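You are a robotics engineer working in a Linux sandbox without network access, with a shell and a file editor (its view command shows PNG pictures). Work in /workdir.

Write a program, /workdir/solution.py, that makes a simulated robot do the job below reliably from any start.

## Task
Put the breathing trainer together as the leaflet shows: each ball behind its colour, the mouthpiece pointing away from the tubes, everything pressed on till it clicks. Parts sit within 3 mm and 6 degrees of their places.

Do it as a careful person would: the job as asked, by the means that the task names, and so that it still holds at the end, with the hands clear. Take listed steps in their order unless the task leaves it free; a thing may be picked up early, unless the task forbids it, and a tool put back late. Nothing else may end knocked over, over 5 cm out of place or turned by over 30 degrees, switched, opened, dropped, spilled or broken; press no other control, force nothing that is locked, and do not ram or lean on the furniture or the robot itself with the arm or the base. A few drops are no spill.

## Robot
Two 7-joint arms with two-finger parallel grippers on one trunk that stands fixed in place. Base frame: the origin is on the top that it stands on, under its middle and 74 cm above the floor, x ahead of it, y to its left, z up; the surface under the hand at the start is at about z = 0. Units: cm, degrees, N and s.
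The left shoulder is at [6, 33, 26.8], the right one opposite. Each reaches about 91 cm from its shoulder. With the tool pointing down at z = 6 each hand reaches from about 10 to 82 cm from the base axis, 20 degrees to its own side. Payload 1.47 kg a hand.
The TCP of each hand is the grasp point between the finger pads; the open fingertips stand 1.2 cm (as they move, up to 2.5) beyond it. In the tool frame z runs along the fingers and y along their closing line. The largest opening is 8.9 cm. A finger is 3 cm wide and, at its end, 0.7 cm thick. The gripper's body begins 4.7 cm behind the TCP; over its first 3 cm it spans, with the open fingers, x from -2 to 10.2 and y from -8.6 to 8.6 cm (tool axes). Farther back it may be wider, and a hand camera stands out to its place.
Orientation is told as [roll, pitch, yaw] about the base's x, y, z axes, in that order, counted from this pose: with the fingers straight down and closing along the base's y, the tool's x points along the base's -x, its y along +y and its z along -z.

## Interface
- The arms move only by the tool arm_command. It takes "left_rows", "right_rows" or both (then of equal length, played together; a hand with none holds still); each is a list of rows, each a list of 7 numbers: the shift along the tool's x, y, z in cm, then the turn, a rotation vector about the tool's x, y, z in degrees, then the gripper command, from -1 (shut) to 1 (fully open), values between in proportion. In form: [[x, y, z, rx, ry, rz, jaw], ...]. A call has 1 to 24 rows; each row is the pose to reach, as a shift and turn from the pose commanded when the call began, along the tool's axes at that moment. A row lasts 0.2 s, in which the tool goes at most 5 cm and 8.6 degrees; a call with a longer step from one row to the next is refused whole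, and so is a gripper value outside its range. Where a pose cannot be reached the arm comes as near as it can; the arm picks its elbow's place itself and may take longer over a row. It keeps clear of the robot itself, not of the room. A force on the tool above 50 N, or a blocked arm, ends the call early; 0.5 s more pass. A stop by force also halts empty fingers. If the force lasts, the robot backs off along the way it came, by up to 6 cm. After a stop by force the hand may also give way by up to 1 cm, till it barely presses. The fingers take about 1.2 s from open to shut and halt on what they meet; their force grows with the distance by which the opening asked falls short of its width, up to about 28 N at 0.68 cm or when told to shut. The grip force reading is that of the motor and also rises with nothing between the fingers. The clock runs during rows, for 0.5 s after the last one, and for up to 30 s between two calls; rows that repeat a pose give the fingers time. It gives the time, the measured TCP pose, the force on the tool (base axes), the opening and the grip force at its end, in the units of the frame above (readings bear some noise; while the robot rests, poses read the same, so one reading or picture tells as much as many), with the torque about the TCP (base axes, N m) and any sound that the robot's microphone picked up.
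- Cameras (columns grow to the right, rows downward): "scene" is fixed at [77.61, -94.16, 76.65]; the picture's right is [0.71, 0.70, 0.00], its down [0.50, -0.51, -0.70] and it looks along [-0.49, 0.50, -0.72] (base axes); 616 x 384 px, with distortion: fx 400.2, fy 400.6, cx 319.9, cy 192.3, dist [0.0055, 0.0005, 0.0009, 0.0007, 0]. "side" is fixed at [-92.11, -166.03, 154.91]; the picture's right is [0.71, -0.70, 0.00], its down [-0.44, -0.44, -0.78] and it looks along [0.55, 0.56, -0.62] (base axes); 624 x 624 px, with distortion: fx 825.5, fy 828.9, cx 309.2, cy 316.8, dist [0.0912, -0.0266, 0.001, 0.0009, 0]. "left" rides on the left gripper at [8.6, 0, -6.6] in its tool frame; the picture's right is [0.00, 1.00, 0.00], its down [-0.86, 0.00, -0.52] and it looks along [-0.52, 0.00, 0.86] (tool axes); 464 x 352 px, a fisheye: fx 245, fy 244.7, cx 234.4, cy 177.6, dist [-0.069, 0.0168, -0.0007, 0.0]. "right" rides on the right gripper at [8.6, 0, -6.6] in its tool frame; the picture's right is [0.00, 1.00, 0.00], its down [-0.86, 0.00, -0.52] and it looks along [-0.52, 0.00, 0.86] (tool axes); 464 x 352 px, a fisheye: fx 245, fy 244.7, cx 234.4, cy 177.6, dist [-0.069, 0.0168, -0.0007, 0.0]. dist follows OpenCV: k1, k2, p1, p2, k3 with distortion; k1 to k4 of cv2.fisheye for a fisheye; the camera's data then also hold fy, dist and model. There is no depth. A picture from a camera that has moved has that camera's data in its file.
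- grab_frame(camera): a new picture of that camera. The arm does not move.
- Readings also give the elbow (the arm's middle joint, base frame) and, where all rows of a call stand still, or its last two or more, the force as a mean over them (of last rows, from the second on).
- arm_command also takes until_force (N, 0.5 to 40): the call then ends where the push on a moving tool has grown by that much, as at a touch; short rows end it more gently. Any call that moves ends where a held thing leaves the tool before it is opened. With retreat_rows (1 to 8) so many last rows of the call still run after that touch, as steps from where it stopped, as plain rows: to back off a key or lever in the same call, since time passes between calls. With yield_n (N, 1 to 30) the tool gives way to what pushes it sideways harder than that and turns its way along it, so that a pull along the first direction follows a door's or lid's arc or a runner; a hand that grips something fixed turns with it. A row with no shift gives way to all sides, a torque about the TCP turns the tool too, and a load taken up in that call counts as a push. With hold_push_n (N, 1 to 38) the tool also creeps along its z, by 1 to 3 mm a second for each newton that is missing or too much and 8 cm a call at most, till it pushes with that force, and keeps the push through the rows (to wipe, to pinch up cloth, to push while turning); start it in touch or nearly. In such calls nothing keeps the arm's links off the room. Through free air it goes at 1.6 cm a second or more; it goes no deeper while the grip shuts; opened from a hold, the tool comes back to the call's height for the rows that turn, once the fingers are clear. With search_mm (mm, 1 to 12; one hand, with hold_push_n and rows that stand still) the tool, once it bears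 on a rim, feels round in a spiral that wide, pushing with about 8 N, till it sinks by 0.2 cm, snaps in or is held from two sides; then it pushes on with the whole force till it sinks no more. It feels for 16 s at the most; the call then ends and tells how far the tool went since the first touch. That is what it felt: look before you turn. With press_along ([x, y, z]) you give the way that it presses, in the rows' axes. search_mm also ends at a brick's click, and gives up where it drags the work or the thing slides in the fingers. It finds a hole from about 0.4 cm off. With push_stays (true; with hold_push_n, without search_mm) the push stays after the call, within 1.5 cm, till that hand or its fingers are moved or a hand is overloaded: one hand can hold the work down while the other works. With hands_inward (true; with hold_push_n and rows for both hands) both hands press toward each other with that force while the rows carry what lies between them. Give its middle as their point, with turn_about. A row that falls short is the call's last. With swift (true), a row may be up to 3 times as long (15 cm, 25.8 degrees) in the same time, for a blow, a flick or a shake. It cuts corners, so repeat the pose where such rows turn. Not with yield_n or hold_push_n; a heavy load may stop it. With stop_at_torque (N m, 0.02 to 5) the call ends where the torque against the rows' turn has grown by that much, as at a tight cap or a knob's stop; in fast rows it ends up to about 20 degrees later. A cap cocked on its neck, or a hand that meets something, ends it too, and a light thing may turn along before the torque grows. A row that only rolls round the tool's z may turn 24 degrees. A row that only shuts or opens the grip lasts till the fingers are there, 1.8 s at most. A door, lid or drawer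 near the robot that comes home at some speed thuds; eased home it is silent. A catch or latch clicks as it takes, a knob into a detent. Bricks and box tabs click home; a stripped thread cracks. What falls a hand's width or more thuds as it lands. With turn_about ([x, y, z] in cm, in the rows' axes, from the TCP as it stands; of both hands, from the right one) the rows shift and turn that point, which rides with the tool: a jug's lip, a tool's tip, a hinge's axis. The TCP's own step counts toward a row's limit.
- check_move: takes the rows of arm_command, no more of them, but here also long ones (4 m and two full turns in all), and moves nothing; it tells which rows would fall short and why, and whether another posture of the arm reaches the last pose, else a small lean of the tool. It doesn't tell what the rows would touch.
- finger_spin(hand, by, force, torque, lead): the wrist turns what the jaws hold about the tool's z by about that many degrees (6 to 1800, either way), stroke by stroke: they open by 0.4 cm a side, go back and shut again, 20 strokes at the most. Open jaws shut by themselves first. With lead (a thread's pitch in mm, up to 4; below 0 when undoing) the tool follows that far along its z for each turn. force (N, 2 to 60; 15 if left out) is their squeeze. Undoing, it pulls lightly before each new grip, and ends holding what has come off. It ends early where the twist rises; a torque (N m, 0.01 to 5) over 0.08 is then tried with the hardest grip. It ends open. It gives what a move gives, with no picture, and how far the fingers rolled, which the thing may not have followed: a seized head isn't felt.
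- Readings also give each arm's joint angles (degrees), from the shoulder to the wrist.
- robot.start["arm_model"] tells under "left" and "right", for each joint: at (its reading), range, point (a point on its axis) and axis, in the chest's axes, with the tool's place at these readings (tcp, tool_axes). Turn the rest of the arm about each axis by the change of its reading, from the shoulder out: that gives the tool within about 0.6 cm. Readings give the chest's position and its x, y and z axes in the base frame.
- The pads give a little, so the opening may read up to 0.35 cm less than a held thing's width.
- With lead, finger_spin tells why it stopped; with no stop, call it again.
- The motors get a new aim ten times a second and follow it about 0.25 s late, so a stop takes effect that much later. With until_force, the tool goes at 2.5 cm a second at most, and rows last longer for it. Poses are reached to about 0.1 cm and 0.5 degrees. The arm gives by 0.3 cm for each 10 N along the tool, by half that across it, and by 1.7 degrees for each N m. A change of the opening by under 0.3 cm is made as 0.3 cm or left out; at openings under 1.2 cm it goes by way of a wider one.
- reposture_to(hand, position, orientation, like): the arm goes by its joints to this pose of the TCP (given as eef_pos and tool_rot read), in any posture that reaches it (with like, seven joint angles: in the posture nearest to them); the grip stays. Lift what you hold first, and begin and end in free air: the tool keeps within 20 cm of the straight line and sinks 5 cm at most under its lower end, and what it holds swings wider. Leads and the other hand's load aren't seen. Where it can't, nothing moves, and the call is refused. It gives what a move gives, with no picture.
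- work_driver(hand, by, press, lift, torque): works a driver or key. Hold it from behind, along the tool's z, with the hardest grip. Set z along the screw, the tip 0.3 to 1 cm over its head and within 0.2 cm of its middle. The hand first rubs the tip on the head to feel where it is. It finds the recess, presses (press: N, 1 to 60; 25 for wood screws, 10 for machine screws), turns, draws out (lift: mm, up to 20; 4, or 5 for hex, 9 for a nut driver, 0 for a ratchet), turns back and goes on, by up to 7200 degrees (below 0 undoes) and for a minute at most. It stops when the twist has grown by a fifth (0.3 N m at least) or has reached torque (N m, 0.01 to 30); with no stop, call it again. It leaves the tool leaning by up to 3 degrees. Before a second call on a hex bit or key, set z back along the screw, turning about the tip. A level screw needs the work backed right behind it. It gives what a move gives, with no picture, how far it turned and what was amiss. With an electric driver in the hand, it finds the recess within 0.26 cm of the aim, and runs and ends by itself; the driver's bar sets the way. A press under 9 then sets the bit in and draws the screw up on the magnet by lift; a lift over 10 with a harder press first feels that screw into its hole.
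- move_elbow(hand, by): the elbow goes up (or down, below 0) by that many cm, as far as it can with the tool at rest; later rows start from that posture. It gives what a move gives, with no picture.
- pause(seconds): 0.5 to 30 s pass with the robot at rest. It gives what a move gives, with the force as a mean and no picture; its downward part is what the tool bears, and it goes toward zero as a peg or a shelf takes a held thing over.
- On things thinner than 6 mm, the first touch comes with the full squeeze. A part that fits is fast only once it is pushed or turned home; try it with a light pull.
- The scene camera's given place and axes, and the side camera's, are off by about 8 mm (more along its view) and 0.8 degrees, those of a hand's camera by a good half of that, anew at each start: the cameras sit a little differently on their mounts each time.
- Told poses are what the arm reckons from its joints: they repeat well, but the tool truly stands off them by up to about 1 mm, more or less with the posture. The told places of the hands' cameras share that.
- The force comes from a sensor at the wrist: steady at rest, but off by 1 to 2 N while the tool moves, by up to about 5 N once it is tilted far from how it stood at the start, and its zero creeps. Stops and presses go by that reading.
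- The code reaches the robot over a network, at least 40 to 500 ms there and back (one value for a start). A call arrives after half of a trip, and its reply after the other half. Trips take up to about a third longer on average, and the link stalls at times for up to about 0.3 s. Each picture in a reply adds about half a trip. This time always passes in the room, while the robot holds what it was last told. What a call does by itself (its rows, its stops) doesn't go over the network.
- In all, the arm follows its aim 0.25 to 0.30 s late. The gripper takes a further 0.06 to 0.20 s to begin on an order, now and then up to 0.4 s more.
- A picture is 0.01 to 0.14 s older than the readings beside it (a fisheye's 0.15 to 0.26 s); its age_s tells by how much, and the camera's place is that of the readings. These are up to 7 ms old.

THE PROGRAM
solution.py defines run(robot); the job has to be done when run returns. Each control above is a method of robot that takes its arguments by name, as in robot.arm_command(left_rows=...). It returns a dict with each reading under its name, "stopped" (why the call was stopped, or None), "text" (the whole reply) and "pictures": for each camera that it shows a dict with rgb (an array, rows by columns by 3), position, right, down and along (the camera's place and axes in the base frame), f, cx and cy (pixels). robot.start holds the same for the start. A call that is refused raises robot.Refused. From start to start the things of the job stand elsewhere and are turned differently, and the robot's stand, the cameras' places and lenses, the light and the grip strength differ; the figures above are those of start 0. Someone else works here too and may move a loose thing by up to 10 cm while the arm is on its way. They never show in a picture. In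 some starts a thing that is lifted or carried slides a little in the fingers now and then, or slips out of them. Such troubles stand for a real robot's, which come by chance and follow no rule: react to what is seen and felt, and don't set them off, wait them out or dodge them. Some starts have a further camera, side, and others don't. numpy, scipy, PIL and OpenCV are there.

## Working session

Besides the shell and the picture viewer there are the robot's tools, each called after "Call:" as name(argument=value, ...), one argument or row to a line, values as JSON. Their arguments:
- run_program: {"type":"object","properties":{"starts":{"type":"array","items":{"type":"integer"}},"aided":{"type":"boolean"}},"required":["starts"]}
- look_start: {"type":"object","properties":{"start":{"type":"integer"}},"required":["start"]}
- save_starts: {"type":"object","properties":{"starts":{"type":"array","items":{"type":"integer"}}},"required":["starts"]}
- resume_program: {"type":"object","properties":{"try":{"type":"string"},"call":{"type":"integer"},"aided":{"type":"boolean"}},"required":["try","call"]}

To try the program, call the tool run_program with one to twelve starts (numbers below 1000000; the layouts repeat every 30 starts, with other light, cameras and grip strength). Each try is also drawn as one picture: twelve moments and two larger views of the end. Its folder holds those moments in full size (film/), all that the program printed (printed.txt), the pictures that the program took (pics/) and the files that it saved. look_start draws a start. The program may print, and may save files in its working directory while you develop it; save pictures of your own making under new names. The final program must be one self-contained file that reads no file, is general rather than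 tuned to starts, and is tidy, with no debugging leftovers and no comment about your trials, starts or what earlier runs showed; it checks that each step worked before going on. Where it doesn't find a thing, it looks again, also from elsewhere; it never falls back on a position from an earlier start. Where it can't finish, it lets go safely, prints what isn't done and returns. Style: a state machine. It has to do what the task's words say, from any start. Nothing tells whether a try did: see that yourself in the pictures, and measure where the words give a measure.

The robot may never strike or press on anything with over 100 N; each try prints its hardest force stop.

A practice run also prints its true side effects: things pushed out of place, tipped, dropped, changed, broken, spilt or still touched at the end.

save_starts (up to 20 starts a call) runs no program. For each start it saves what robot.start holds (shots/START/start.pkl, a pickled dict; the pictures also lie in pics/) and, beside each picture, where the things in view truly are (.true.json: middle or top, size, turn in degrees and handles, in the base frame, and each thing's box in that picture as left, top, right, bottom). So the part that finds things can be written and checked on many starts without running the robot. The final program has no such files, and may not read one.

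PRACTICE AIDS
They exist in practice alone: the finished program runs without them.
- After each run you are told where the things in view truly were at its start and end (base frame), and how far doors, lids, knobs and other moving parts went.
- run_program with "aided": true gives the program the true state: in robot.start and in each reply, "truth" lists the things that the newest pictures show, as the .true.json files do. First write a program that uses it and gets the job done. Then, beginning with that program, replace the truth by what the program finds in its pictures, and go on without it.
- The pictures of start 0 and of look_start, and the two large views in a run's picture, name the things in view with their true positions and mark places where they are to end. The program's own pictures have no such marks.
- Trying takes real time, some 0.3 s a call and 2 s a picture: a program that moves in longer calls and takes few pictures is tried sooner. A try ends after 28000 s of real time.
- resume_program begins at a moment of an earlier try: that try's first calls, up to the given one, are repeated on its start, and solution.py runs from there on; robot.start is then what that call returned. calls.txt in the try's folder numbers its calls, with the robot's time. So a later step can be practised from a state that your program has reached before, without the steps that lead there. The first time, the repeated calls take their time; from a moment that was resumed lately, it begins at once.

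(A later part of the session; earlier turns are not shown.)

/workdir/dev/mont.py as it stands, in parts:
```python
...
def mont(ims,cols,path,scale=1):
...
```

```bash
cd /workdir; cat solution.py; cat dev/kin0.py; cat dev/mont.py; cat dev/ba0.py
```

```text
import numpy as np, cv2
from scipy.spatial.transform import Rotation as Rot
def rz(a):
    a=np.radians(a); c,s=np.cos(a),np.sin(a); R=np.zeros(np.shape(a)+(3,3)); R[...,0,0]=c;R[...,0,1]=-s;R[...,1,0]=s;R[...,1,1]=c;R[...,2,2]=1; return R
def ry(a):
    a=np.radians(a); c,s=np.cos(a),np.sin(a); R=np.zeros(np.shape(a)+(3,3)); R[...,0,0]=c;R[...,0,2]=s;R[...,2,0]=-s;R[...,2,2]=c;R[...,1,1]=1; return R
E_=np.array([5.25,0,29.3]);F_=np.array([-7.75,0,34.25]);G_=np.array([-7.6,0,24.68])
def frames(q,side='right'):
    sg=1 if side=='right' else -1
    q=np.array(q,float)*[sg,1,sg,1,sg,1,sg]
    S=np.array([6,-33*sg,26.8])
    R1=rz(q[0]);R2=R1@ry(q[1]);R3=R2@rz(q[2]);R4=R3@ry(q[3]);R5=R4@rz(q[4]);R6=R5@ry(q[5]);R7=R6@rz(q[6]+180)
    El=S+R3@E_;W=El+R4@F_;T=W+R6@G_
    return [(np.eye(3),S),(R1,S),(R2,S),(R3,El),(R4,El),(R5,W),(R6,W),(R7,T)]
LO=np.array([-175,-116,-175,-3,-175,-95,-175.]);HI=np.array([175,118,175,181,175,178,175.])
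def wrap(a): return (a+180)%360-180
def ik(p,R,q7=np.arange(-172,173,4.)):
    S=np.array([6,-33,26.8])
    R6=R@rz(-q7-180); V=p-R6@G_-S; d2=(V*V).sum(-1)
    e,f=np.linalg.norm(E_),np.linalg.norm(F_)
    c=(d2-e*e-f*f)/(2*e*f); ok=abs(c)<1
    q4=np.degrees(np.arccos(np.clip(c,-1,1))+np.arctan2(E_[0],E_[2])-np.arctan2(F_[0],F_[2]))
    v4=ry(-q4)@E_+F_; v6=np.einsum('nji,nj->ni',R6,V)
    rho=np.hypot(v6[:,0],v6[:,2]); ok&=abs(v4[:,2])<rho
    out=[]
    for s in (1,-1):
        q6=np.degrees(np.arctan2(-v6[:,0],v6[:,2])+s*np.arccos(np.clip(v4[:,2]/rho,-1,1)))
        v5=np.einsum('nij,nj->ni',ry(q6),v6)
        q5=np.degrees(np.arctan2(v4[:,1],v4[:,0])-np.arctan2(v5[:,1],v5[:,0]))
        R3=R6@ry(-q6)@rz(-q5)@ry(-q4)
        for t in (1,-1):
            q2=t*np.degrees(np.arccos(np.clip(R3[:,2,2],-1,1)))
            q1=np.degrees(np.arctan2(t*R3[:,1,2],t*R3[:,0,2])); q3=np.degrees(np.arctan2(t*R3[:,2,1],-t*R3[:,2,0]))
            q=np.c_[q1,q2,q3,q4,wrap(q5),wrap(q6),q7]
            out.append(q[ok&((q>LO)&(q<HI)).all(1)])
    return np.vstack(out)
import numpy as np, pickle, time
from scipy.spatial.transform import Rotation as Rot
R0=np.diag([-1.,1,-1])
def rpy(r): return Rot.from_euler('xyz',r,degrees=True).as_matrix()@R0
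def down(yaw,pitch=0): return Rot.from_euler('z',yaw,degrees=True).as_matrix()@Rot.from_euler('y',pitch,degrees=True).as_matrix()@R0
class H:
    def __init__(s,robot,side='right'):
        s.r=robot; s.side=side; s.jaw=1.; s.last=robot.start; s.log=[]
    @property
    def p(s): return np.array(s.last[s.side+'_eef_pos'],float)
    @property
    def R(s): return rpy(s.last[s.side+'_tool_rot'])
    def go(s,p,R=None,jaw=None,step=4.,**kw):
        p=np.array(p,float)
        if R is None: R=s.R
        if jaw is not None: s.jaw=jaw
        for it in range(4):
            d=s.R.T@(p-s.p); w=Rot.from_matrix(s.R.T@R).as_rotvec(degrees=True)
            n=int(max(1,np.ceil(np.linalg.norm(d)/step),np.ceil(np.linalg.norm(w)/8)))
            rows=[list(map(float,np.r_[d*(i+1)/n,w*(i+1)/n,s.jaw])) for i in range(min(n,24))]
            t=time.time()
            s.last=s.r.arm_command(**{s.side+'_rows':rows},**kw)
            if 0: print('go',np.round(p,2),'->',s.last[s.side+'_eef_pos'],s.last[s.side+'_tool_rot'],s.last['stopped'],s.last[s.side+'_joint angles'],list(s.last.get('pictures',{})),'t',s.last['t'])
            if n<=24 or s.last['stopped']: break
        return s.last
    def snap(s,tag,cam=None):
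        r=s.r.grab_frame(camera=cam or s.side)
        s.log.append(dict(tag=tag,pic=r['pictures'][cam or s.side],p=s.p,R=s.R,truth=r.get('truth'),gap=s.last[s.side+'_finger_gap']))
        return r
    def save(s): pickle.dump(s.log,open('log.pkl','wb'))
CAM=np.array([8.6,0,-6.6]); AL=np.array([-.517,0,.856])
def lookat(h,tgt,dist,yaw,pitch=0):
    R=down(yaw,pitch)
    c=np.array(tgt,float)-dist*(R@AL)
    return c-R@CAM,R
def to_rpy(R): return Rot.from_matrix(R@R0).as_euler('xyz',degrees=True)
def natural(p,R):
    Q=ik(np.array(p,float),R,np.arange(-170,171,2.))
    Q=Q[Q[:,5]>5]
    if not len(Q): return None
    c=abs(Q[:,2])+.5*abs(Q[:,4])+3*np.maximum(abs(Q[:,6])-150,0)
    return Q[np.argmin(c)]
def rep(h,p,R):
    q=natural(p,R)
    if q is None: print('no ik',p); return False
    try: h.last=h.r.reposture_to(hand='right',position=list(map(float,p)),orientation=list(map(float,to_rpy(R))),like=list(map(float,q)))
    except h.r.Refused as e: print('refused',np.round(p),q.round()); return False
    return True
def run(robot):
    h=H(robot); f=open('out.txt','w')
    def P(*a): print(*a,file=f); f.flush()
    T={}
    for t in robot.start['truth']: T.setdefault(t['name'],[]).append(t)
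    L=H(robot,'left'); L.go([36,15,35],down(0))
    b=T['trainer base'][0]; yb=b['yaw']-.1; B=lambda x,y,z:np.array([*b['centre'][:2],0])+rz(yb)@[x,y,z]
    def head(): return h.last['text'].split('t: ')[0].strip()+' | '+' '.join(l for l in h.last['text'].split('\n') if 'sound' in l or 'heard' in l)
    def truth(n):
        r=h.snap(n); P('   truth',[(t['name'],(rz(-yb)@(np.array(t['centre'])-B(0,0,0))).round(2).tolist(),t['yaw'],t['tilt']) for t in r['truth'] if t['name'] in (n,'trainer base')])
    def jaw(g):
        h.jaw=g/4.45-1; h.last=robot.arm_command(right_rows=[[0,0,0,0,0,0,h.jaw]]*2); P('jaw',g,h.last['right_finger_gap'],h.last['right_finger_force'],h.last['right_ft_force'],head())
    def pick(p,R,g,zt=27):
        rep(h,[p[0],p[1],zt],R); jaw(g); h.go(p,R); h.go(p,R); jaw(0); h.go([p[0],p[1],zt],R); P('lifted',h.last['right_finger_gap'],h.last['right_ft_force'])
    def press(fmax=32,step=.1,n=25):
        d=h.R.T@[0,0,-1.]
        for i in range(n):
            h.last=robot.arm_command(right_rows=[[*(d*step),0,0,0,h.jaw]]*3)
            F=h.last['right_ft_force']; P('  ',h.p[2],F,h.last['right_torque'],h.last['right_finger_gap'],head())
            if F[2]>fmax: break
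    def place(p,R,g,name,zt=27,**kw):
        rep(h,[p[0],p[1],zt],R); h.go(p,R); h.go(p,R); truth(name)
        if kw is not None and name[-4:]!='ball': press(**kw)
        jaw(g); h.go(h.p+[0,0,4]); truth(name); h.go([p[0],p[1],zt],R)
    tubes=sorted(T['clear tube'],key=lambda t:t['centre'][1])
    SX=[-5.03,-1.13,2.75]
    for k,(t,off) in enumerate(zip(tubes,(0,.1,.2))):
        P('== tube',k,off)
        pick([*t['centre'][:2],11.3],down(157),5.5)
        place(B(SX[k]+off,2.42,12.95),down(yb+180),4.5,'clear tube',n=22)
    for k,c in enumerate(('red','yellow','green')):
        t=T[c+' ball'][0]; P('==',c)
        p=np.array([*t['centre'][:2],3.75])
        R=rz(np.degrees(np.arctan2(p[1]+33,p[0]-6)))@ry(20)@rz(180)@R0
        p=np.array(t['centre'])-2.0*R[:,2]+[0,0,.15]
        pick(p,R,4)
        R=down(yb+180)
        place(B(SX[k],2.42,15.8),R,3.2,c+' ball')
    t=T['trainer cover'][0]; P('== cover')
    pick([*t['centre'][:2],2.7],down(t['yaw']),6)
    place(B(0,2.42,16.2),down(yb),6,'trainer cover',n=30)
    t=T['air filter'][0]; P('== filter')
    R=down(120,-0)@ry(0); R=rz(-72)@ry(20)@rz(180)@R0
    p=np.array([*t['centre'][:2],1.9])-1.5*R[:,2]
    pick(p,R,6)
    R=rz(yb-90)@ry(20)@rz(180)@R0
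    place(B(4.82,-3.08,1.9+2.8)-1.5*R[:,2],R,5.5,'air filter',n=28)
    t=T['mouthpiece'][0]; P('== mouthpiece')
    R1=rz(t['yaw']-90)@ry(20)@rz(180)@R0
    c=np.array([*t['centre'][:2],1.5])+rz(t['yaw'])@[0,1.05,0]
    pick(c-1.5*R1[:,2],R1,5)
    place(B(4.82,-3.08,1.5+5.6)-1.5*R[:,2],R,4.5,'mouthpiece',n=28)
    h.save(); f.close()
import numpy as np, cv2
from scipy.spatial.transform import Rotation as Rot
def rz(a):
    a=np.radians(a); c,s=np.cos(a),np.sin(a); R=np.zeros(np.shape(a)+(3,3)); R[...,0,0]=c;R[...,0,1]=-s;R[...,1,0]=s;R[...,1,1]=c;R[...,2,2]=1; return R
def ry(a):
    a=np.radians(a); c,s=np.cos(a),np.sin(a); R=np.zeros(np.shape(a)+(3,3)); R[...,0,0]=c;R[...,0,2]=s;R[...,2,0]=-s;R[...,2,2]=c;R[...,1,1]=1; return R
E_=np.array([5.25,0,29.3]);F_=np.array([-7.75,0,34.25]);G_=np.array([-7.6,0,24.68])
def frames(q,side='right'):
    sg=1 if side=='right' else -1
    q=np.array(q,float)*[sg,1,sg,1,sg,1,sg]
    S=np.array([6,-33*sg,26.8])
    R1=rz(q[0]);R2=R1@ry(q[1]);R3=R2@rz(q[2]);R4=R3@ry(q[3]);R5=R4@rz(q[4]);R6=R5@ry(q[5]);R7=R6@rz(q[6]+180)
    El=S+R3@E_;W=El+R4@F_;T=W+R6@G_
    return [(np.eye(3),S),(R1,S),(R2,S),(R3,El),(R4,El),(R5,W),(R6,W),(R7,T)]
def proj(pic,X):
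    X=np.atleast_2d(X)-pic['position']; c=np.c_[X@pic['right'],X@pic['down'],X@pic['along']]
    if pic['model']=='fisheye':
        r=np.hypot(c[:,0],c[:,1])+1e-9;th=np.arctan2(r,c[:,2]);k=pic['dist'];t2=th*th
        d=th*(1+t2*(k[0]+t2*(k[1]+t2*(k[2]+t2*k[3]))))/r
        return np.c_[pic['f']*c[:,0]*d+pic['cx'],pic['fy']*c[:,1]*d+pic['cy']],c[:,2]
    x,y=c[:,0]/c[:,2],c[:,1]/c[:,2];k=pic['dist'];r2=x*x+y*y;d=1+r2*(k[0]+r2*k[1])
    return np.c_[pic['f']*x*d+pic['cx'],pic['fy']*y*d+pic['cy']],c[:,2]
CAPS=[(0,(0,0,-26),(0,0,0),4.8),(1,(0,0,0),(0,7.5,0),4.7),(2,(0,7.5,0),(0,7,8),4.5),(2,(0,7,8),(0,0,16),4.5),(2,(0,0,16),(0,0,21),4.5),
(3,(-5.25,0,-8),(0,0,0),4.5),(3,(0,0,0),(0,-7,0),4.3),(4,(0,-7,0),(-4,-6,7),4.0),(4,(-4,-6,7),(-7.75,0,14),4.0),(5,(0,0,-20),(0,0,-12),3.8),(5,(0,0,-12),(0,5,-5),3.2),(5,(0,5,-5),(0,5,0),3.2),
(6,(0,4,0),(0,-2,0),3.8),(6,(-7.6,0,-2),(-7.6,0,9),4.0),(7,(0,0,-15),(0,0,-7),4.2)]
if __name__=='__main__':
    import pickle
    from mont import mont
    ims=[]
    for s,c in ((0,'side'),(4,'scene'),(10,'scene'),(27,'scene'),(24,'scene'),(21,'side')):
        st=pickle.load(open(f'shots/{s}/start.pkl','rb')); pic=st['pictures'][c]
        im=cv2.resize(pic['rgb'],None,fx=1.5,fy=1.5)
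        F=frames(st['right_joint angles']); print(F[-1][1],st['right_eef_pos'],np.diag(F[-1][0]))
        for l,a,b,r in CAPS:
            for t in np.linspace(0,1,3):
                X=F[l][1]+F[l][0]@(np.array(a)*(1-t)+np.array(b)*t); u,z=proj(pic,X)
                if z[0]>10: cv2.circle(im,tuple((u[0]*1.5).astype(int)),int(1.5*pic['f']*r/z[0]),(255,0,0) if l%2 else (0,0,255),1)
        ims.append(im[:576] if c=='scene' else im[60:636])
    mont(ims,2,'pics/m.png')
import pickle,numpy as np,cv2,sys
def mont(ims,cols,path,scale=1):
    ims=[cv2.resize(i,None,fx=scale,fy=scale,interpolation=cv2.INTER_CUBIC) for i in ims]
    h=max(i.shape[0] for i in ims); w=max(i.shape[1] for i in ims)
    rows=(len(ims)+cols-1)//cols
    W=np.zeros((rows*h,cols*w,3),np.uint8)
    for k,i in enumerate(ims):
        if i.ndim==2: i=np.dstack([i]*3)
        W[k//cols*h:k//cols*h+i.shape[0],k%cols*w:k%cols*w+i.shape[1]]=i
    cv2.imwrite(path,W[...,::-1])
import pickle,numpy as np,cv2,sys
from scipy.optimize import least_squares
from scipy.spatial.transform import Rotation as Rot
from kin0 import proj
from mont import mont
np.set_printoptions(precision=3,suppress=True,linewidth=150)
def camof(e,d,usetool=False):
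    p=dict(e['pic']); C=np.c_[p['right'],p['down'],p['along']]; pos=p['position']
    if usetool:
        C=e['R']@np.array([[0,-.856,-.517],[1,0,0],[0,-.517,.856]]); pos=e['p']+e['R']@[8.6,0,-6.6]
    p['position']=pos+C@d[:3]; C=C@Rot.from_rotvec(d[3:6],degrees=True).as_matrix()
    p['right'],p['down'],p['along']=C.T
    if len(d)>6: p['cx']+=d[6];p['cy']+=d[7];p['f']*=1+d[8];p['fy']*=1+d[8]
    return p
def dots(e,X0):
    im=e['pic']['rgb'].astype(float);R,G,B=im.transpose(2,0,1)
    u,_=proj(e['pic'],X0); out=[]
    F=[(R-G-20).clip(0),(np.minimum(R,G)-B-25).clip(0),(G-np.maximum(R,B)-5).clip(0)]
    for k in range(3):
        c=u[k]; yy,xx=np.mgrid[:im.shape[0],:im.shape[1]]
        f=cv2.GaussianBlur(F[k],(0,0),2)*(np.hypot(xx-c[0],yy-c[1])<14)
        y,x=np.unravel_index(f.argmax(),f.shape)
        w=F[k]*(np.hypot(xx-x,yy-y)<6.5); w=(w-.3*w.max()).clip(0)
        out.append([(w*xx).sum()/w.sum(),(w*yy).sum()/w.sum()] if f.max()>8 else [np.nan]*2)
    return np.array(out)
def calib(L,b,yaw,usetool=False):
    Rb=Rot.from_euler('z',yaw,degrees=True).as_matrix()
    X0=np.array([[-4.8,0,1.4],[-1.3,0,1.4],[2.2,0,1.4]])@Rb.T+[b[0],b[1],0]
    U=np.array([dots(e,X0) for e in L])
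    def res(x):
        r=np.array([proj(camof(e,x[:6],usetool),x[6:].reshape(3,3))[0] for e in L])-U
        return np.r_[np.nan_to_num(r).ravel(),x[:3]/.4*.3,x[3:6]/.4*.3]
    s=least_squares(res,np.r_[np.zeros(6),X0.ravel()],loss='soft_l1',f_scale=.5)
    return s,(s.x[6:].reshape(3,3)-[b[0],b[1],0])@Rb
if __name__=='__main__':
  L=[e for e in pickle.load(open('runs/007_start16/log.pkl','rb')) if e['tag'] in('base','basetop')]
  for ut in (0,1):
    s,X=calib(L,[30.1,-48.5],8,ut)
    print(s.x[:6],np.sqrt((s.fun[:-6]**2).mean()));print(X); print(s.fun[:-6].reshape(-1,6).round(1))
```

```bash
cd /workdir; head -c 9000 dump.txt; ls shots/0 shots/0/pics; cat shots/0/pics/000_right.json; head -c 1500 shots/0/pics/000_scene.true.json
```

```text
== 0 ['scene', 'right', 'left', 'side'] [46.21, -1.95, 30.85] [6.82, -73.04, 28.9] [ 77.61 -94.16  76.65] [-0.02, -0.01, 26.81]
    air filter [19.5, -65.4, 1.9] [3.8, 3.8, 3.8] -168.0 0
    clear tube [31.6, -32.3, 6.4] [2.8, 2.8, 11.5] 169.0 0
    clear tube [32.8, -26.4, 6.4] [2.8, 2.8, 11.5] 169.0 0
    clear tube [34.0, -20.6, 6.4] [2.8, 2.8, 11.5] 169.0 0
    filter holder [27.0, -64.0, 0.5] [3.4, 3.4, 1.0] -90.0 0
    green ball [26.1, -26.5, 1.7] [2.1, 2.1, 2.1] -137.0 0
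    mouthpiece [24.2, -75.7, 1.2] [2.5, 4.6, 3.1] -62.0 94
    red ball [23.8, -30.8, 1.7] [2.1, 2.1, 2.1] 169.0 0
    trainer base [25.7, -48.5, 6.9] [15.2, 10.8, 13.7] -41.0 0
    trainer cover [45.5, -78.9, 0.9] [14.2, 4.0, 1.8] 68.0 0
    yellow ball [26.1, -19.0, 1.7] [2.1, 2.1, 2.1] 169.0 0
   other ['blue lead', 'lead chart', 'red lead', 'red plug', 'red plug']
== 1 ['scene', 'right', 'left', 'side'] [46.24, -2.1, 35.2] [6.82, -73.02, 26.93] [ 70.36 -54.27  93.65] [-0.01, -0.01, 26.81]
    air filter [19.8, -63.8, 1.9] [3.8, 3.8, 3.8] 168.0 0
    clear tube [33.8, -34.5, 6.4] [2.8, 2.8, 11.5] 151.0 0
    clear tube [36.7, -29.3, 6.4] [2.8, 2.8, 11.5] 151.0 0
    clear tube [39.6, -24.0, 6.4] [2.8, 2.8, 11.5] 151.0 0
    filter holder [27.0, -64.0, 0.5] [3.4, 3.4, 1.0] -90.0 0
    green ball [29.7, -25.4, 1.7] [2.1, 2.1, 2.1] 151.0 0
    mouthpiece [33.2, -72.8, 1.6] [2.5, 4.6, 3.1] -99.0 0
    red ball [26.8, -30.6, 1.7] [2.1, 2.1, 2.1] 151.0 0
    trainer base [15.2, -50.3, 6.9] [15.2, 10.8, 13.7] -56.0 0
    trainer cover [33.4, -53.0, 0.9] [14.2, 4.0, 1.8] 72.0 0
    yellow ball [32.6, -20.1, 1.7] [2.1, 2.1, 2.1] 151.0 0
   other ['blue lead', 'lead chart', 'red lead', 'red plug', 'red plug']
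== 2 ['scene', 'right', 'left', 'side'] [40.33, 22.72, 29.16] [38.69, -6.12, 32.92] [-25.37  41.11  73.88] [-0.0, 0.0, 26.82]
    air filter [2.2, -15.9, 1.9] [3.8, 3.8, 3.8] 179.0 0
    clear tube [22.6, 21.9, 6.4] [2.8, 2.8, 11.5] -149.0 0
    clear tube [25.7, 16.7, 6.4] [2.8, 2.8, 11.5] -149.0 0
    clear tube [28.8, 11.6, 6.4] [2.8, 2.8, 11.5] -149.0 0
    green ball [18.8, 12.6, 1.7] [2.1, 2.1, 2.1] -149.0 0
    mouthpiece [16.4, -20.8, 1.2] [2.5, 4.6, 3.1] 8.0 94
    red ball [21.9, 7.5, 1.7] [2.1, 2.1, 2.1] -149.0 0
    trainer base [16.8, -8.2, 6.9] [15.2, 10.8, 13.7] 12.0 0
    trainer cover [28.5, -25.0, 0.9] [14.2, 4.0, 1.8] 89.0 0
    yellow ball [15.7, 17.8, 1.7] [2.1, 2.1, 2.1] -149.0 0
   other ['blue lead', 'blue plug', 'blue plug', 'leaflet', 'peg drainer', 'red lead']
== 3 ['scene', 'right', 'left', 'side'] [38.77, -5.42, 31.61] [37.45, -41.44, 30.72] [-32.57 -92.8   62.65] [-0.01, -0.01, 26.82]
    air filter [38.7, -47.1, 1.9] [3.8, 3.8, 3.8] -98.0 0
    clear tube [36.9, -32.3, 6.4] [2.8, 2.8, 11.5] 176.0 0
    clear tube [37.3, -26.4, 6.4] [2.8, 2.8, 11.5] 176.0 0
    clear tube [37.7, -20.4, 6.4] [2.8, 2.8, 11.5] 176.0 0
    green ball [30.5, -27.9, 1.7] [2.1, 2.1, 2.1] 69.0 0
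    mouthpiece [20.6, -76.2, 1.6] [2.5, 4.6, 3.1] -82.0 0
    red ball [28.9, -31.8, 1.7] [2.1, 2.1, 2.1] 176.0 0
    trainer base [22.2, -49.2, 6.9] [15.2, 10.8, 13.7] -36.0 0
    trainer cover [39.6, -76.0, 0.9] [14.2, 4.0, 1.8] -180.0 0
    yellow ball [29.7, -19.8, 1.7] [2.1, 2.1, 2.1] 176.0 0
   other ['blue lead', 'blue plug', 'leaflet', 'peg drainer', 'red lead', 'red plug']
== 4 ['scene', 'right', 'left', 'side'] [45.77, -6.69, 23.13] [6.8, -73.03, 26.94] [38.83  8.91 88.22] [0.01, -0.0, 26.8]
    air filter [36.9, -61.6, 1.9] [3.8, 3.8, 3.8] 159.0 0
    clear tube [25.0, -18.8, 6.4] [2.8, 2.8, 11.5] -180.0 0
    clear tube [25.1, -30.8, 6.4] [2.8, 2.8, 11.5] -180.0 0
    clear tube [25.1, -24.8, 6.4] [2.8, 2.8, 11.5] -180.0 0
    green ball [17.1, -24.8, 1.7] [2.1, 2.1, 2.1] -180.0 0
    mouthpiece [14.1, -71.0, 1.6] [2.5, 4.6, 3.1] -95.0 0
    red ball [17.1, -30.8, 1.7] [2.1, 2.1, 2.1] -180.0 0
    trainer base [22.8, -51.1, 6.9] [15.2, 10.8, 13.7] 17.0 0
    trainer cover [43.9, -75.1, 0.9] [14.2, 4.0, 1.8] 154.0 0
    yellow ball [15.2, -17.6, 1.7] [2.1, 2.1, 2.1] -167.0 0
   other ['blue lead', 'blue plug', 'blue plug', 'lead chart', 'red lead', 'red plug']
== 5 ['scene', 'right', 'left', 'side'] [38.17, 8.88, 33.12] [43.01, -29.75, 25.37] [-17.93  24.95  86.76] [0.0, 0.01, 26.83]
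    air filter [28.9, -28.1, 1.9] [3.8, 3.8, 3.8] -111.0 0
    clear tube [19.1, 1.7, 6.4] [2.8, 2.8, 11.5] 175.0 0
    clear tube [19.7, 7.7, 6.4] [2.8, 2.8, 11.5] 175.0 0
    clear tube [20.2, 13.7, 6.4] [2.8, 2.8, 11.5] 175.0 0
    filter holder [22.0, -29.0, 0.5] [3.4, 3.4, 1.0] -90.0 0
    green ball [11.7, 8.4, 1.7] [2.1, 2.1, 2.1] 175.0 0
    mouthpiece [11.9, -41.1, 1.2] [2.5, 4.6, 3.1] 112.0 94
    red ball [11.2, 2.4, 1.7] [2.1, 2.1, 2.1] 175.0 0
    trainer base [16.9, -15.5, 6.9] [15.2, 10.8, 13.7] 76.0 0
    trainer cover [38.4, -10.9, 0.9] [14.2, 4.0, 1.8] 78.0 0
    yellow ball [12.2, 14.4, 1.7] [2.1, 2.1, 2.1] 175.0 0
   other ['blue lead', 'blue plug', 'leaflet', 'peg drainer', 'red lead']
== 6 ['scene', 'right', 'left', 'side'] [46.16, -2.6, 32.08] [6.83, -73.07, 31.96] [  21.14 -112.94   70.64] [-0.03, 0.01, 26.81]
    air filter [17.1, -48.3, 1.9] [3.8, 3.8, 3.8] -22.0 0
    clear tube [23.8, -33.6, 6.4] [2.8, 2.8, 11.5] 150.0 0
    clear tube [26.8, -28.4, 6.4] [2.8, 2.8, 11.5] 150.0 0
    clear tube [29.8, -23.2, 6.4] [2.8, 2.8, 11.5] 150.0 0
    filter holder [27.0, -64.0, 0.5] [3.4, 3.4, 1.0] -90.0 0
    green ball [19.8, -24.4, 1.7] [2.1, 2.1, 2.1] 150.0 0
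    mouthpiece [27.1, -71.9, 1.6] [2.5, 4.6, 3.1] -72.0 0
    red ball [16.9, -29.6, 1.7] [2.1, 2.1, 2.1] 150.0 0
    trainer base [30.3, -47.3, 6.9] [15.2, 10.8, 13.7] 95.0 0
    trainer cover [44.8, -69.3, 0.9] [14.2, 4.0, 1.8] -88.0 0
    yellow ball [22.8, -19.2, 1.7] [2.1, 2.1, 2.1] 150.0 0
   other ['blue lead', 'lead chart', 'red lead', 'red plug', 'red plug']
== 7 ['scene', 'right', 'left', 'side'] [40.88, 21.61, 31.75] [38.74, -5.77, 29.06] [-18.91  40.33  74.48] [-0.02, -0.01, 26.81]
    air filter [11.5, -7.5, 1.9] [3.8, 3.8, 3.8] -80.0 0
    clear tube [31.0, 6.0, 6.4] [2.8, 2.8, 11.5] 180.0 0
    clear tube [31.0, 12.0, 6.4] [2.8, 2.8, 11.5] 180.0 0
    clear tube [31.0, 18.0, 6.4] [2.8, 2.8, 11.5] 180.0 0
    filter holder [27.0, -24.0, 0.5] [3.4, 3.4, 1.0] -90.0 0
    green ball [23.0, 12.0, 1.7] [2.1, 2.1, 2.1] 180.0 0
    mouthpiece [21.4, -16.3, 1.2] [2.5, 4.6, 3.1] 101.0 94
    red ball [23.0, 6.0, 1.7] [2.1, 2.1, 2.1] 180.0 0
    trainer base [30.0, -4.5, 6.9] [15.2, 10.8, 13.7] 179.0 0
    trainer cover [38.2, -24.1, 0.9] [14.2, 4.0, 1.8] -104.0 0
    yellow ball [23.0, 18.0, 1.7] [2.1, 2.1, 2.1] 180.0 0
   other ['blue lead', 'blue plug', 'leaflet', 'peg drainer', 'red lead']
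== 8 ['scene', 'right', 'left', 'side'] [45.46, -8.74, 28.05] [6.77, -73.03, 35.34] [ 95.11 -42.56 113.88] [-0.01, -0.01, 26.8]
    air filter [17.5, -65.2, 1.9] [3.8, 3.8, 3.8] -111.0 0
    clear tube [34.8, -28.1, 6.4] [2.8, 2.8, 11.5] 171.0 0
    clear tube [35.8, -22.2, 6.4] [2.8, 2.8, 11.5] 171.0 0
    clear tube [36.7, -16.3, 6.4] [2.8, 2.8, 11.5] 171.0 0
    green ball [27.9, -20.9, 1.7] [2.1, 2.1, 2.1] 171.0 0
    mouthpiece [24.5, -70.4, 1.2] [2.5, 4.6, 3.1] -117.0 94
    red ball [26.9, -26.8, 1.7] [2.1, 2.1, 2.1] 171.0 0
    trainer base [23.1, -46.0, 6.9] [15.2, 10.8, 13.7] -63.0 0
    trainer cover [38.7, -56.2, 0.9] [14.2, 4.0, 1.8] -81.0 0
    yellow ball [28.8, -15.0, 1.7] [2.1, 2.1, 2.1] 171.0 0
   other ['blue lead', 'blue plug', 'blue plug', 'peg drainer', 'red lead', 'red plug']
== 9 ['scene', 'right', 'left', 'side'] [45.71, -7.26, 23.09] [18.63, -71.01, 29.22] [ 80.01 -60.93  74.07] [0.0, 0.02, 26.79]
    air filter [33.0, -28.7, 1.9] [3.8, 3.8, 3.8] 46.0 0
    clear tube [19.7, -3.8, 6.4] [2.8, 2.8, 11.5] -159.0 0
    clear tube [21.8, -9.4, 6.4] [2.8, 2.8, 11.5] -159.0 0
    clear tube [24.0, -15.1, 6.4] [2.8, 2.8, 11.5] -159.0 0
    filter holder [22.0, -49.0, 0.5] [3.4, 3.4, 1.0] -90.0 0
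    green ball [14.7, -15.4, 1.7] [2.1, 2.1, 2.1] -11.0 70
    mouthpiece [20.1, -60.1, 1.6] [2.5, 4.6, 3.1] -52.0 0
    red ball [16.5, -17.9, 1.7] [2.1, 2.1, 2.1] -159.0 0
    trainer base [22.6, -32.0, 6.9] [15.2, 10.8, 13.7] 85.0 0
    trainer cover [36.3, -60.6, 0.9] [14.2, 4.0, 1.8] -17.0 0
    yellow ball [12.2, -6.7, 1.7] [2.1, 2.1, 2.1] -159.0 0
   other ['blue lead', 'blue plug', 'leaflet', 'peg drainer', 'red lead']
== 10 ['scene', 'right', 'left', 'side'] [39.05, -3.12, 28.84] [6.83, -73.05, 28.76] [ 8.43 10.97 86.38] [0.0, -0.01, 26.8]
    air filter [21.7, -43.4, 1.9] [3.8, 3.8, 3.8] -31.0 0
    clear tube [25.8, -15.4, 6.4] [2.8, 2.8, 11.5] -175.0 0
    clear tube [26.2, -21.4, 6.4] [2.8, 2.8, 11.5] -175.0 0
    clear tube [26.7, -27.4, 6.4] [2.8, 2.8, 11.5] -175.0 0
    green ball [18.3, -22.0, 1.7] [2.1, 2.1, 2.1] -175.0 0
    mouthpiece [27.3, -65.8, 1.6] [2.5, 4.6, 3.1] -77.0 0
    red ball [18.7, -28.0, 1.7] [2.1, 2.1, 2.1] -175.0 0
    trainer base [36.4, -42.7, 6.9] [15.2, 10.8, 13.7] 14.0 0
    trainer cover [35.8, -64.9, 0.9] [14.2, 4.0, 1.8] -112.0 0
    yellow ball shots/0:
pics
start.pkl

shots/0/pics:
000_left.json
000_left.png
000_left.true.json
000_right.json
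000_right.png
000_right.true.json
000_scene.json
000_scene.png
000_scene.true.json
000_side.json
000_side.png
000_side.true.json
{"position": [-1.88, -73.15, 35.53], "right": [-0.0003, 1.0, -0.0006], "down": [0.856, 0.0006, 0.517], "along": [0.517, -0.0003, -0.856], "f": 245.0, "cx": 234.4, "cy": 177.6, "fy": 244.7, "dist": [-0.069, 0.0168, -0.0007, 0.0], "model": "fisheye", "age_s": 0.213}{"time_s": 0.0, "things": [{"name": "trainer base", "centre": [25.7, -48.5, 6.9], "size": [15.2, 10.8, 13.7], "yaw": -41.0, "tilt": 0, "foot_top_z": [0.0, 13.7], "box": [277, 179, 323, 228]}, {"name": "red ball", "centre": [23.8, -30.8, 1.7], "size": [2.1, 2.1, 2.1], "yaw": 169.0, "tilt": 0, "foot_top_z": [0.6, 2.7], "box": [337, 159, 345, 166]}, {"name": "yellow ball", "centre": [26.1, -19.0, 1.7], "size": [2.1, 2.1, 2.1], "yaw": 169.0, "tilt": 0, "foot_top_z": [0.6, 2.7], "box": [371, 143, 378, 150]}, {"name": "green ball", "centre": [26.1, -26.5, 1.7], "size": [2.1, 2.1, 2.1], "yaw": -137.0, "tilt": 0, "foot_top_z": [0.6, 2.7], "box": [353, 155, 361, 163]}, {"name": "clear tube", "centre": [34.0, -20.6, 6.4], "size": [2.8, 2.8, 11.5], "yaw": 169.0, "tilt": 0, "foot_top_z": [0.6, 12.1], "box": [388, 129, 404, 168]}, {"name": "clear tube", "centre": [32.8, -26.4, 6.4], "size": [2.8, 2.8, 11.5], "yaw": 169.0, "tilt": 0, "foot_top_z": [0.6, 12.1], "box": [371, 137, 386, 176]}, {"name": "clear tube", "centre": [31.6, -32.3, 6.4], "size": [2.8, 2.8, 11.5], "yaw": 169.0, "tilt": 0, "foot_top_z": [0.6, 12.1], "box": [353, 145, 368, 186]}, {"name": "trainer cover", "centre": [45.5, -78.9, 0.9], "size": [14.2, 4.0, 1.8], "yaw": 68.0, "tilt": 0, "foot_top_z": [0.0, 1.8], "box": [215, 315, 294, 366]}, {"name": "air filter", "centre": [19.5, -65.4, 1.9], "size": [3.8, 3.8, 3.8], "yaw": -168.0, "tilt":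 0, "foot_top_z": [0.0, 3.9], "box": [221, 215, 238, 231]}, {"name": "mouthpiece", "ce
```

View /workdir/start0/pics/000_scene.png

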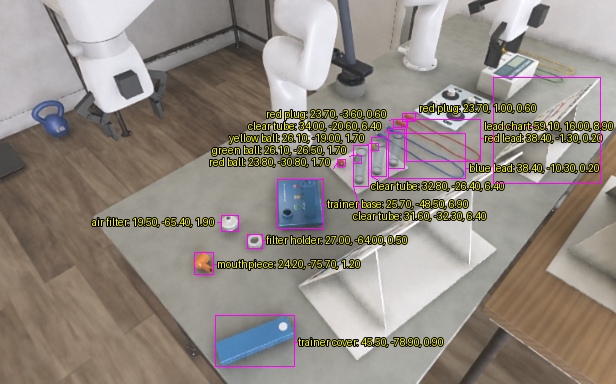

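```bash
cd /workdir; python3 -c "
import pickle,sys
sys.path.insert(0,'dev')
from mont import mont
L=pickle.load(open('runs/008_start16/log.pkl','rb'))
print([e['tag'] for e in L])
mont([L[i]['pic']['rgb'] for i in (0,4,6,12,14,16)],3,'pics/m.png',1.2)
L=pickle.load(open('runs/005_start0/log.pkl','rb'))
print([e['tag'] for e in L])
n=len(L)
mont([L[i]['pic']['rgb'] for i in range(0,n,max(1,n//9))][:9],3,'pics/m2.png',1.2)
print(L[0]['truth'])
"; tail -c +9000 dump.txt | grep -E "==|base|mouth|filter|cover" | cut -c1-110 | grep -v holder | awk '{printf "%s;", $0} END {print ""}' | sed 's/  */ /g' | sed 's/==/\n==/g' | sed -E 's/\[3.8, 3.8, 3.8\]|\[2.5, 4.6, 3.1\]|\[15.2, 10.8, 13.7\]|\[14.2, 4.0, 1.8\]//g' | sed -E "s/\['scene'[^;]*;//"
```

```text
['clear tube', 'clear tube', 'clear tube', 'clear tube', 'clear tube', 'clear tube', 'red ball', 'red ball', 'yellow ball', 'yellow ball', 'green ball', 'green ball', 'trainer cover', 'trainer cover', 'air filter', 'air filter', 'mouthpiece', 'mouthpiece']
['base', 'base', 'base', 'base', 'base', 'base', 'basetop', 'basetop', 'basetop', 'post', 'post', 'post', 'mouth', 'mouth', 'mouth', 'mouth', 'mouth', 'mouth', 'mouth', 'filter', 'filter', 'filter', 'cover', 'cover', 'cover', 'tube', 'tube', 'tube', 'tube']
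[{'name': 'trainer base', 'centre': [25.7, -48.5, 6.9], 'size': [15.2, 10.8, 13.7], 'yaw': -41.0, 'tilt': 0, 'foot_top_z': [0.0, 13.7]}, {'name': 'red ball', 'centre': [23.8, -30.8, 1.7], 'size': [2.1, 2.1, 2.1], 'yaw': 169.0, 'tilt': 0, 'foot_top_z': [0.6, 2.7]}, {'name': 'yellow ball', 'centre': [26.1, -19.0, 1.7], 'size': [2.1, 2.1, 2.1], 'yaw': 169.0, 'tilt': 0, 'foot_top_z': [0.6, 2.7]}, {'name': 'green ball', 'centre': [26.1, -26.5, 1.7], 'size': [2.1, 2.1, 2.1], 'yaw': -137.0, 'tilt': 0, 'foot_top_z': [0.6, 2.7]}, {'name': 'clear tube', 'centre': [34.0, -20.6, 6.4], 'size': [2.8, 2.8, 11.5], 'yaw': 169.0, 'tilt': 0, 'foot_top_z': [0.6, 12.1]}, {'name': 'clear tube', 'centre': [32.8, -26.4, 6.4], 'size': [2.8, 2.8, 11.5], 'yaw': 169.0, 'tilt': 0, 'foot_top_z': [0.6, 12.1]}, {'name': 'clear tube', 'centre': [31.6, -32.3, 6.4], 'size': [2.8, 2.8, 11.5], 'yaw': 169.0, 'tilt': 0, 'foot_top_z': [0.6, 12.1]}, {'name': 'trainer cover', 'centre': [45.5, -78.9, 0.9], 'size': [14.2, 4.0, 1.8], 'yaw': 68.0, 'tilt': 0, 'foot_top_z': [0.0, 1.8]}, {'name': 'air filter', 'centre': [19.5, -65.4, 1.9], 'size': [3.8, 3.8, 3.8], 'yaw': -168.0, 'tilt': 0, 'foot_top_z': [0.0, 3.9]}, {'name': 'mouthpiece', 'centre': [24.2, -75.7, 1.2], 'size': [2.5, 4.6, 3.1], 'yaw': -62.0, 'tilt': 94, 'foot_top_z': [-0.2, 2.6]}, {'name': 'peg drainer', 'centre': [28.9, -25.7, 1.0], 'size': [18.0, 14.0, 2.0], 'yaw': -101.0, 'tilt': 0, 'foot_top_z': [0.0, 2.0]}, {'name': 'filter holder', 'centre': [27.0, -64.0, 0.5], 'size': [3.4, 3.4, 1.0], 'yaw': -90.0, 'tilt': 0, 'foot_top_z': [0.0, 1.0]}, {'name': 'leaflet', 'centre': [55.4, -45.8, 13.3], 'size': [42.0, 19.3, 26.5], 'yaw': -99.0, 'tilt': 0, 'foot_top_z': [0.0, 26.5]}, {'name': 'red lead', 'centre': [38.4, -1.3, 0.2], 'corners': [[26.1, -3.6, 0.6], [49.0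, -2.8, 0.2], [49.0, 0.1, 0.2], [26.1, 1.0, 0.6]], 'top_z': 0.6}, {'name': 'blue lead', 'centre': [38.4, -10.3, 0.2], 'corners': [[26.1, -12.6, 0.6], [49.3, -12.0, 0.2], [49.4, -9.1, 0.2], [26.1, -8.0, 0.6]], 'top_z': 0.6}, {'name': 'lead chart', 'centre': [59.1, 16.0, 8.9], 'size': [30.0, 12.8, 17.9], 'yaw': -90.0, 'tilt': 0, 'foot_top_z': [0.0, 17.9]}]

== 11  air filter [12.1, -54.1, 1.9]  40.0 0; mouthpiece [26.3, -72.4, 1.2]  36.0 94; trainer base [26.7, -46.2, 6.9]  -6.0 0; trainer cover [40.5, -73.6, 0.9]  104.0 0;
== 12  air filter [3.1, -51.1, 1.9]  -58.0 0; mouthpiece [22.1, -82.9, 1.6]  -32.0 0; trainer base [19.1, -54.2, 6.9]  -23.0 0; trainer cover [34.9, -57.3, 0.9]  -96.0 0;
== 13  air filter [15.0, -65.8, 1.9]  -14.0 0; mouthpiece [24.2, -73.4, 1.2]  -70.0 94; trainer base [31.5, -49.0, 6.9]  129.0 0; trainer cover [36.9, -76.3, 0.9]  175.0 0;
== 14  air filter [38.4, -51.6, 1.9]  -64.0 0; mouthpiece [19.1, -71.7, 1.2]  -29.0 94; trainer base [24.8, -49.0, 6.9]  69.0 0; trainer cover [11.6, -61.9, 0.9]  90.0 0;
== 15  air filter [35.0, -34.4, 1.9]  172.0 0; mouthpiece [14.5, -40.4, 1.6]  -39.0 0; trainer base [18.0, -16.1, 6.9]  179.0 0; trainer cover [34.1, -7.3, 0.9]  -93.0 0;
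== 16  air filter [12.1, -52.4, 1.9]  -27.0 0; mouthpiece [20.2, -75.9, 1.6]  -68.0 0; trainer base [30.1, -48.5, 6.9]  8.0 0; trainer cover [46.1, -69.0, 0.9]  172.0 0;
== 17  air filter [9.2, -59.6, 1.9]  4.0 0; mouthpiece [10.6, -75.0, 1.6]  -34.0 0; trainer base [21.0, -53.0, 6.9]  -87.0 0; trainer cover [34.1, -73.5, 0.9]  103.0 0;
== 18  air filter [24.0, -47.1, 1.9]  32.0 0; mouthpiece [27.2, -39.9, 1.6]  -62.0 0; trainer base [18.9, -13.3, 6.9]  6.0 0; trainer cover [35.7, -30.3, 0.9]  87.0 0;
== 19  air filter [37.5, -36.9, 1.9]  158.0 0; mouthpiece [18.6, -55.1, 1.2]  56.0 94; trainer base [23.5, -39.9, 6.9]  -149.0 0; trainer cover [38.4, -48.9, 0.9]  105.0 0;
== 20  air filter [37.0, -47.6, 1.9]  -22.0 0; mouthpiece [19.0, -73.2, 1.6]  -63.0 0; trainer base [17.8, -51.0, 6.9]  -103.0 0; trainer cover [33.8, -67.8, 0.9]  86.0 0;
== 21  air filter [14.3, -69.3, 1.9]  41.0 0; mouthpiece [21.1, -63.4, 1.2]  174.0 94; trainer base [30.8, -38.5, 6.9]  95.0 0; trainer cover [38.8, -58.4, 0.9]  -20.0 0;
== 22  air filter [18.5, -15.5, 1.9]  174.0 0; mouthpiece [19.0, -49.6, 1.2]  -156.0 94; trainer base [31.6, -23.4, 6.9]  -99.0 0; trainer cover [35.1, -43.0, 0.9]  102.0 0;
== 23  air filter [15.9, -51.6, 1.9]  -81.0 0; mouthpiece [34.6, -55.3, 1.2]  11.0 94; trainer base [38.6, -41.1, 6.9]  100.0 0; trainer cover [15.4, -76.7, 0.9]  -174.0 0;
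== 24  air filter [37.4, -36.0, 1.9]  81.0 0; mouthpiece [20.2, -53.8, 1.2]  -143.0 94; trainer base [23.6, -27.5, 6.9]  3.0 0; trainer cover [53.1, -53.5, 0.9]  -178.0 0;
== 25  air filter [41.9, -50.6, 1.9]  140.0 0; mouthpiece [16.1, -68.5, 1.6]  -62.0 0; trainer base [26.0, -47.5, 6.9]  -150.0 0; trainer cover [40.4, -70.8, 0.9]  -107.0 0;
== 26  air filter [38.7, -55.4, 1.9]  40.0 0; mouthpiece [15.7, -67.6, 1.2]  8.0 94; trainer base [22.4, -52.2, 6.9]  -163.0 0; trainer cover [43.8, -76.2, 0.9]  -167.0 0;
== 27  air filter [4.9, -61.1, 1.9]  -143.0 0; mouthpiece [20.6, -78.5, 1.6]  -86.0 0; trainer base [19.9, -54.1, 6.9]  -11.0 0; trainer cover [36.6, -58.6, 0.9]  76.0 0;
== 28  air filter [17.7, -58.9, 1.9]  -46.0 0; mouthpiece [22.9, -66.7, 1.6]  -49.0 0; trainer base [35.1, -37.7, 6.9]  113.0 0; trainer cover [44.0, -64.7, 0.9]  -172.0 0;
== 29  air filter [17.0, -61.4, 1.9]  -53.0 0; mouthpiece [35.1, -69.3, 1.2]  -177.0 94; trainer base [22.2, -46.4, 6.9]  85.0 0; trainer cover [34.2, -54.9, 0.9]  -86.0 0;
```

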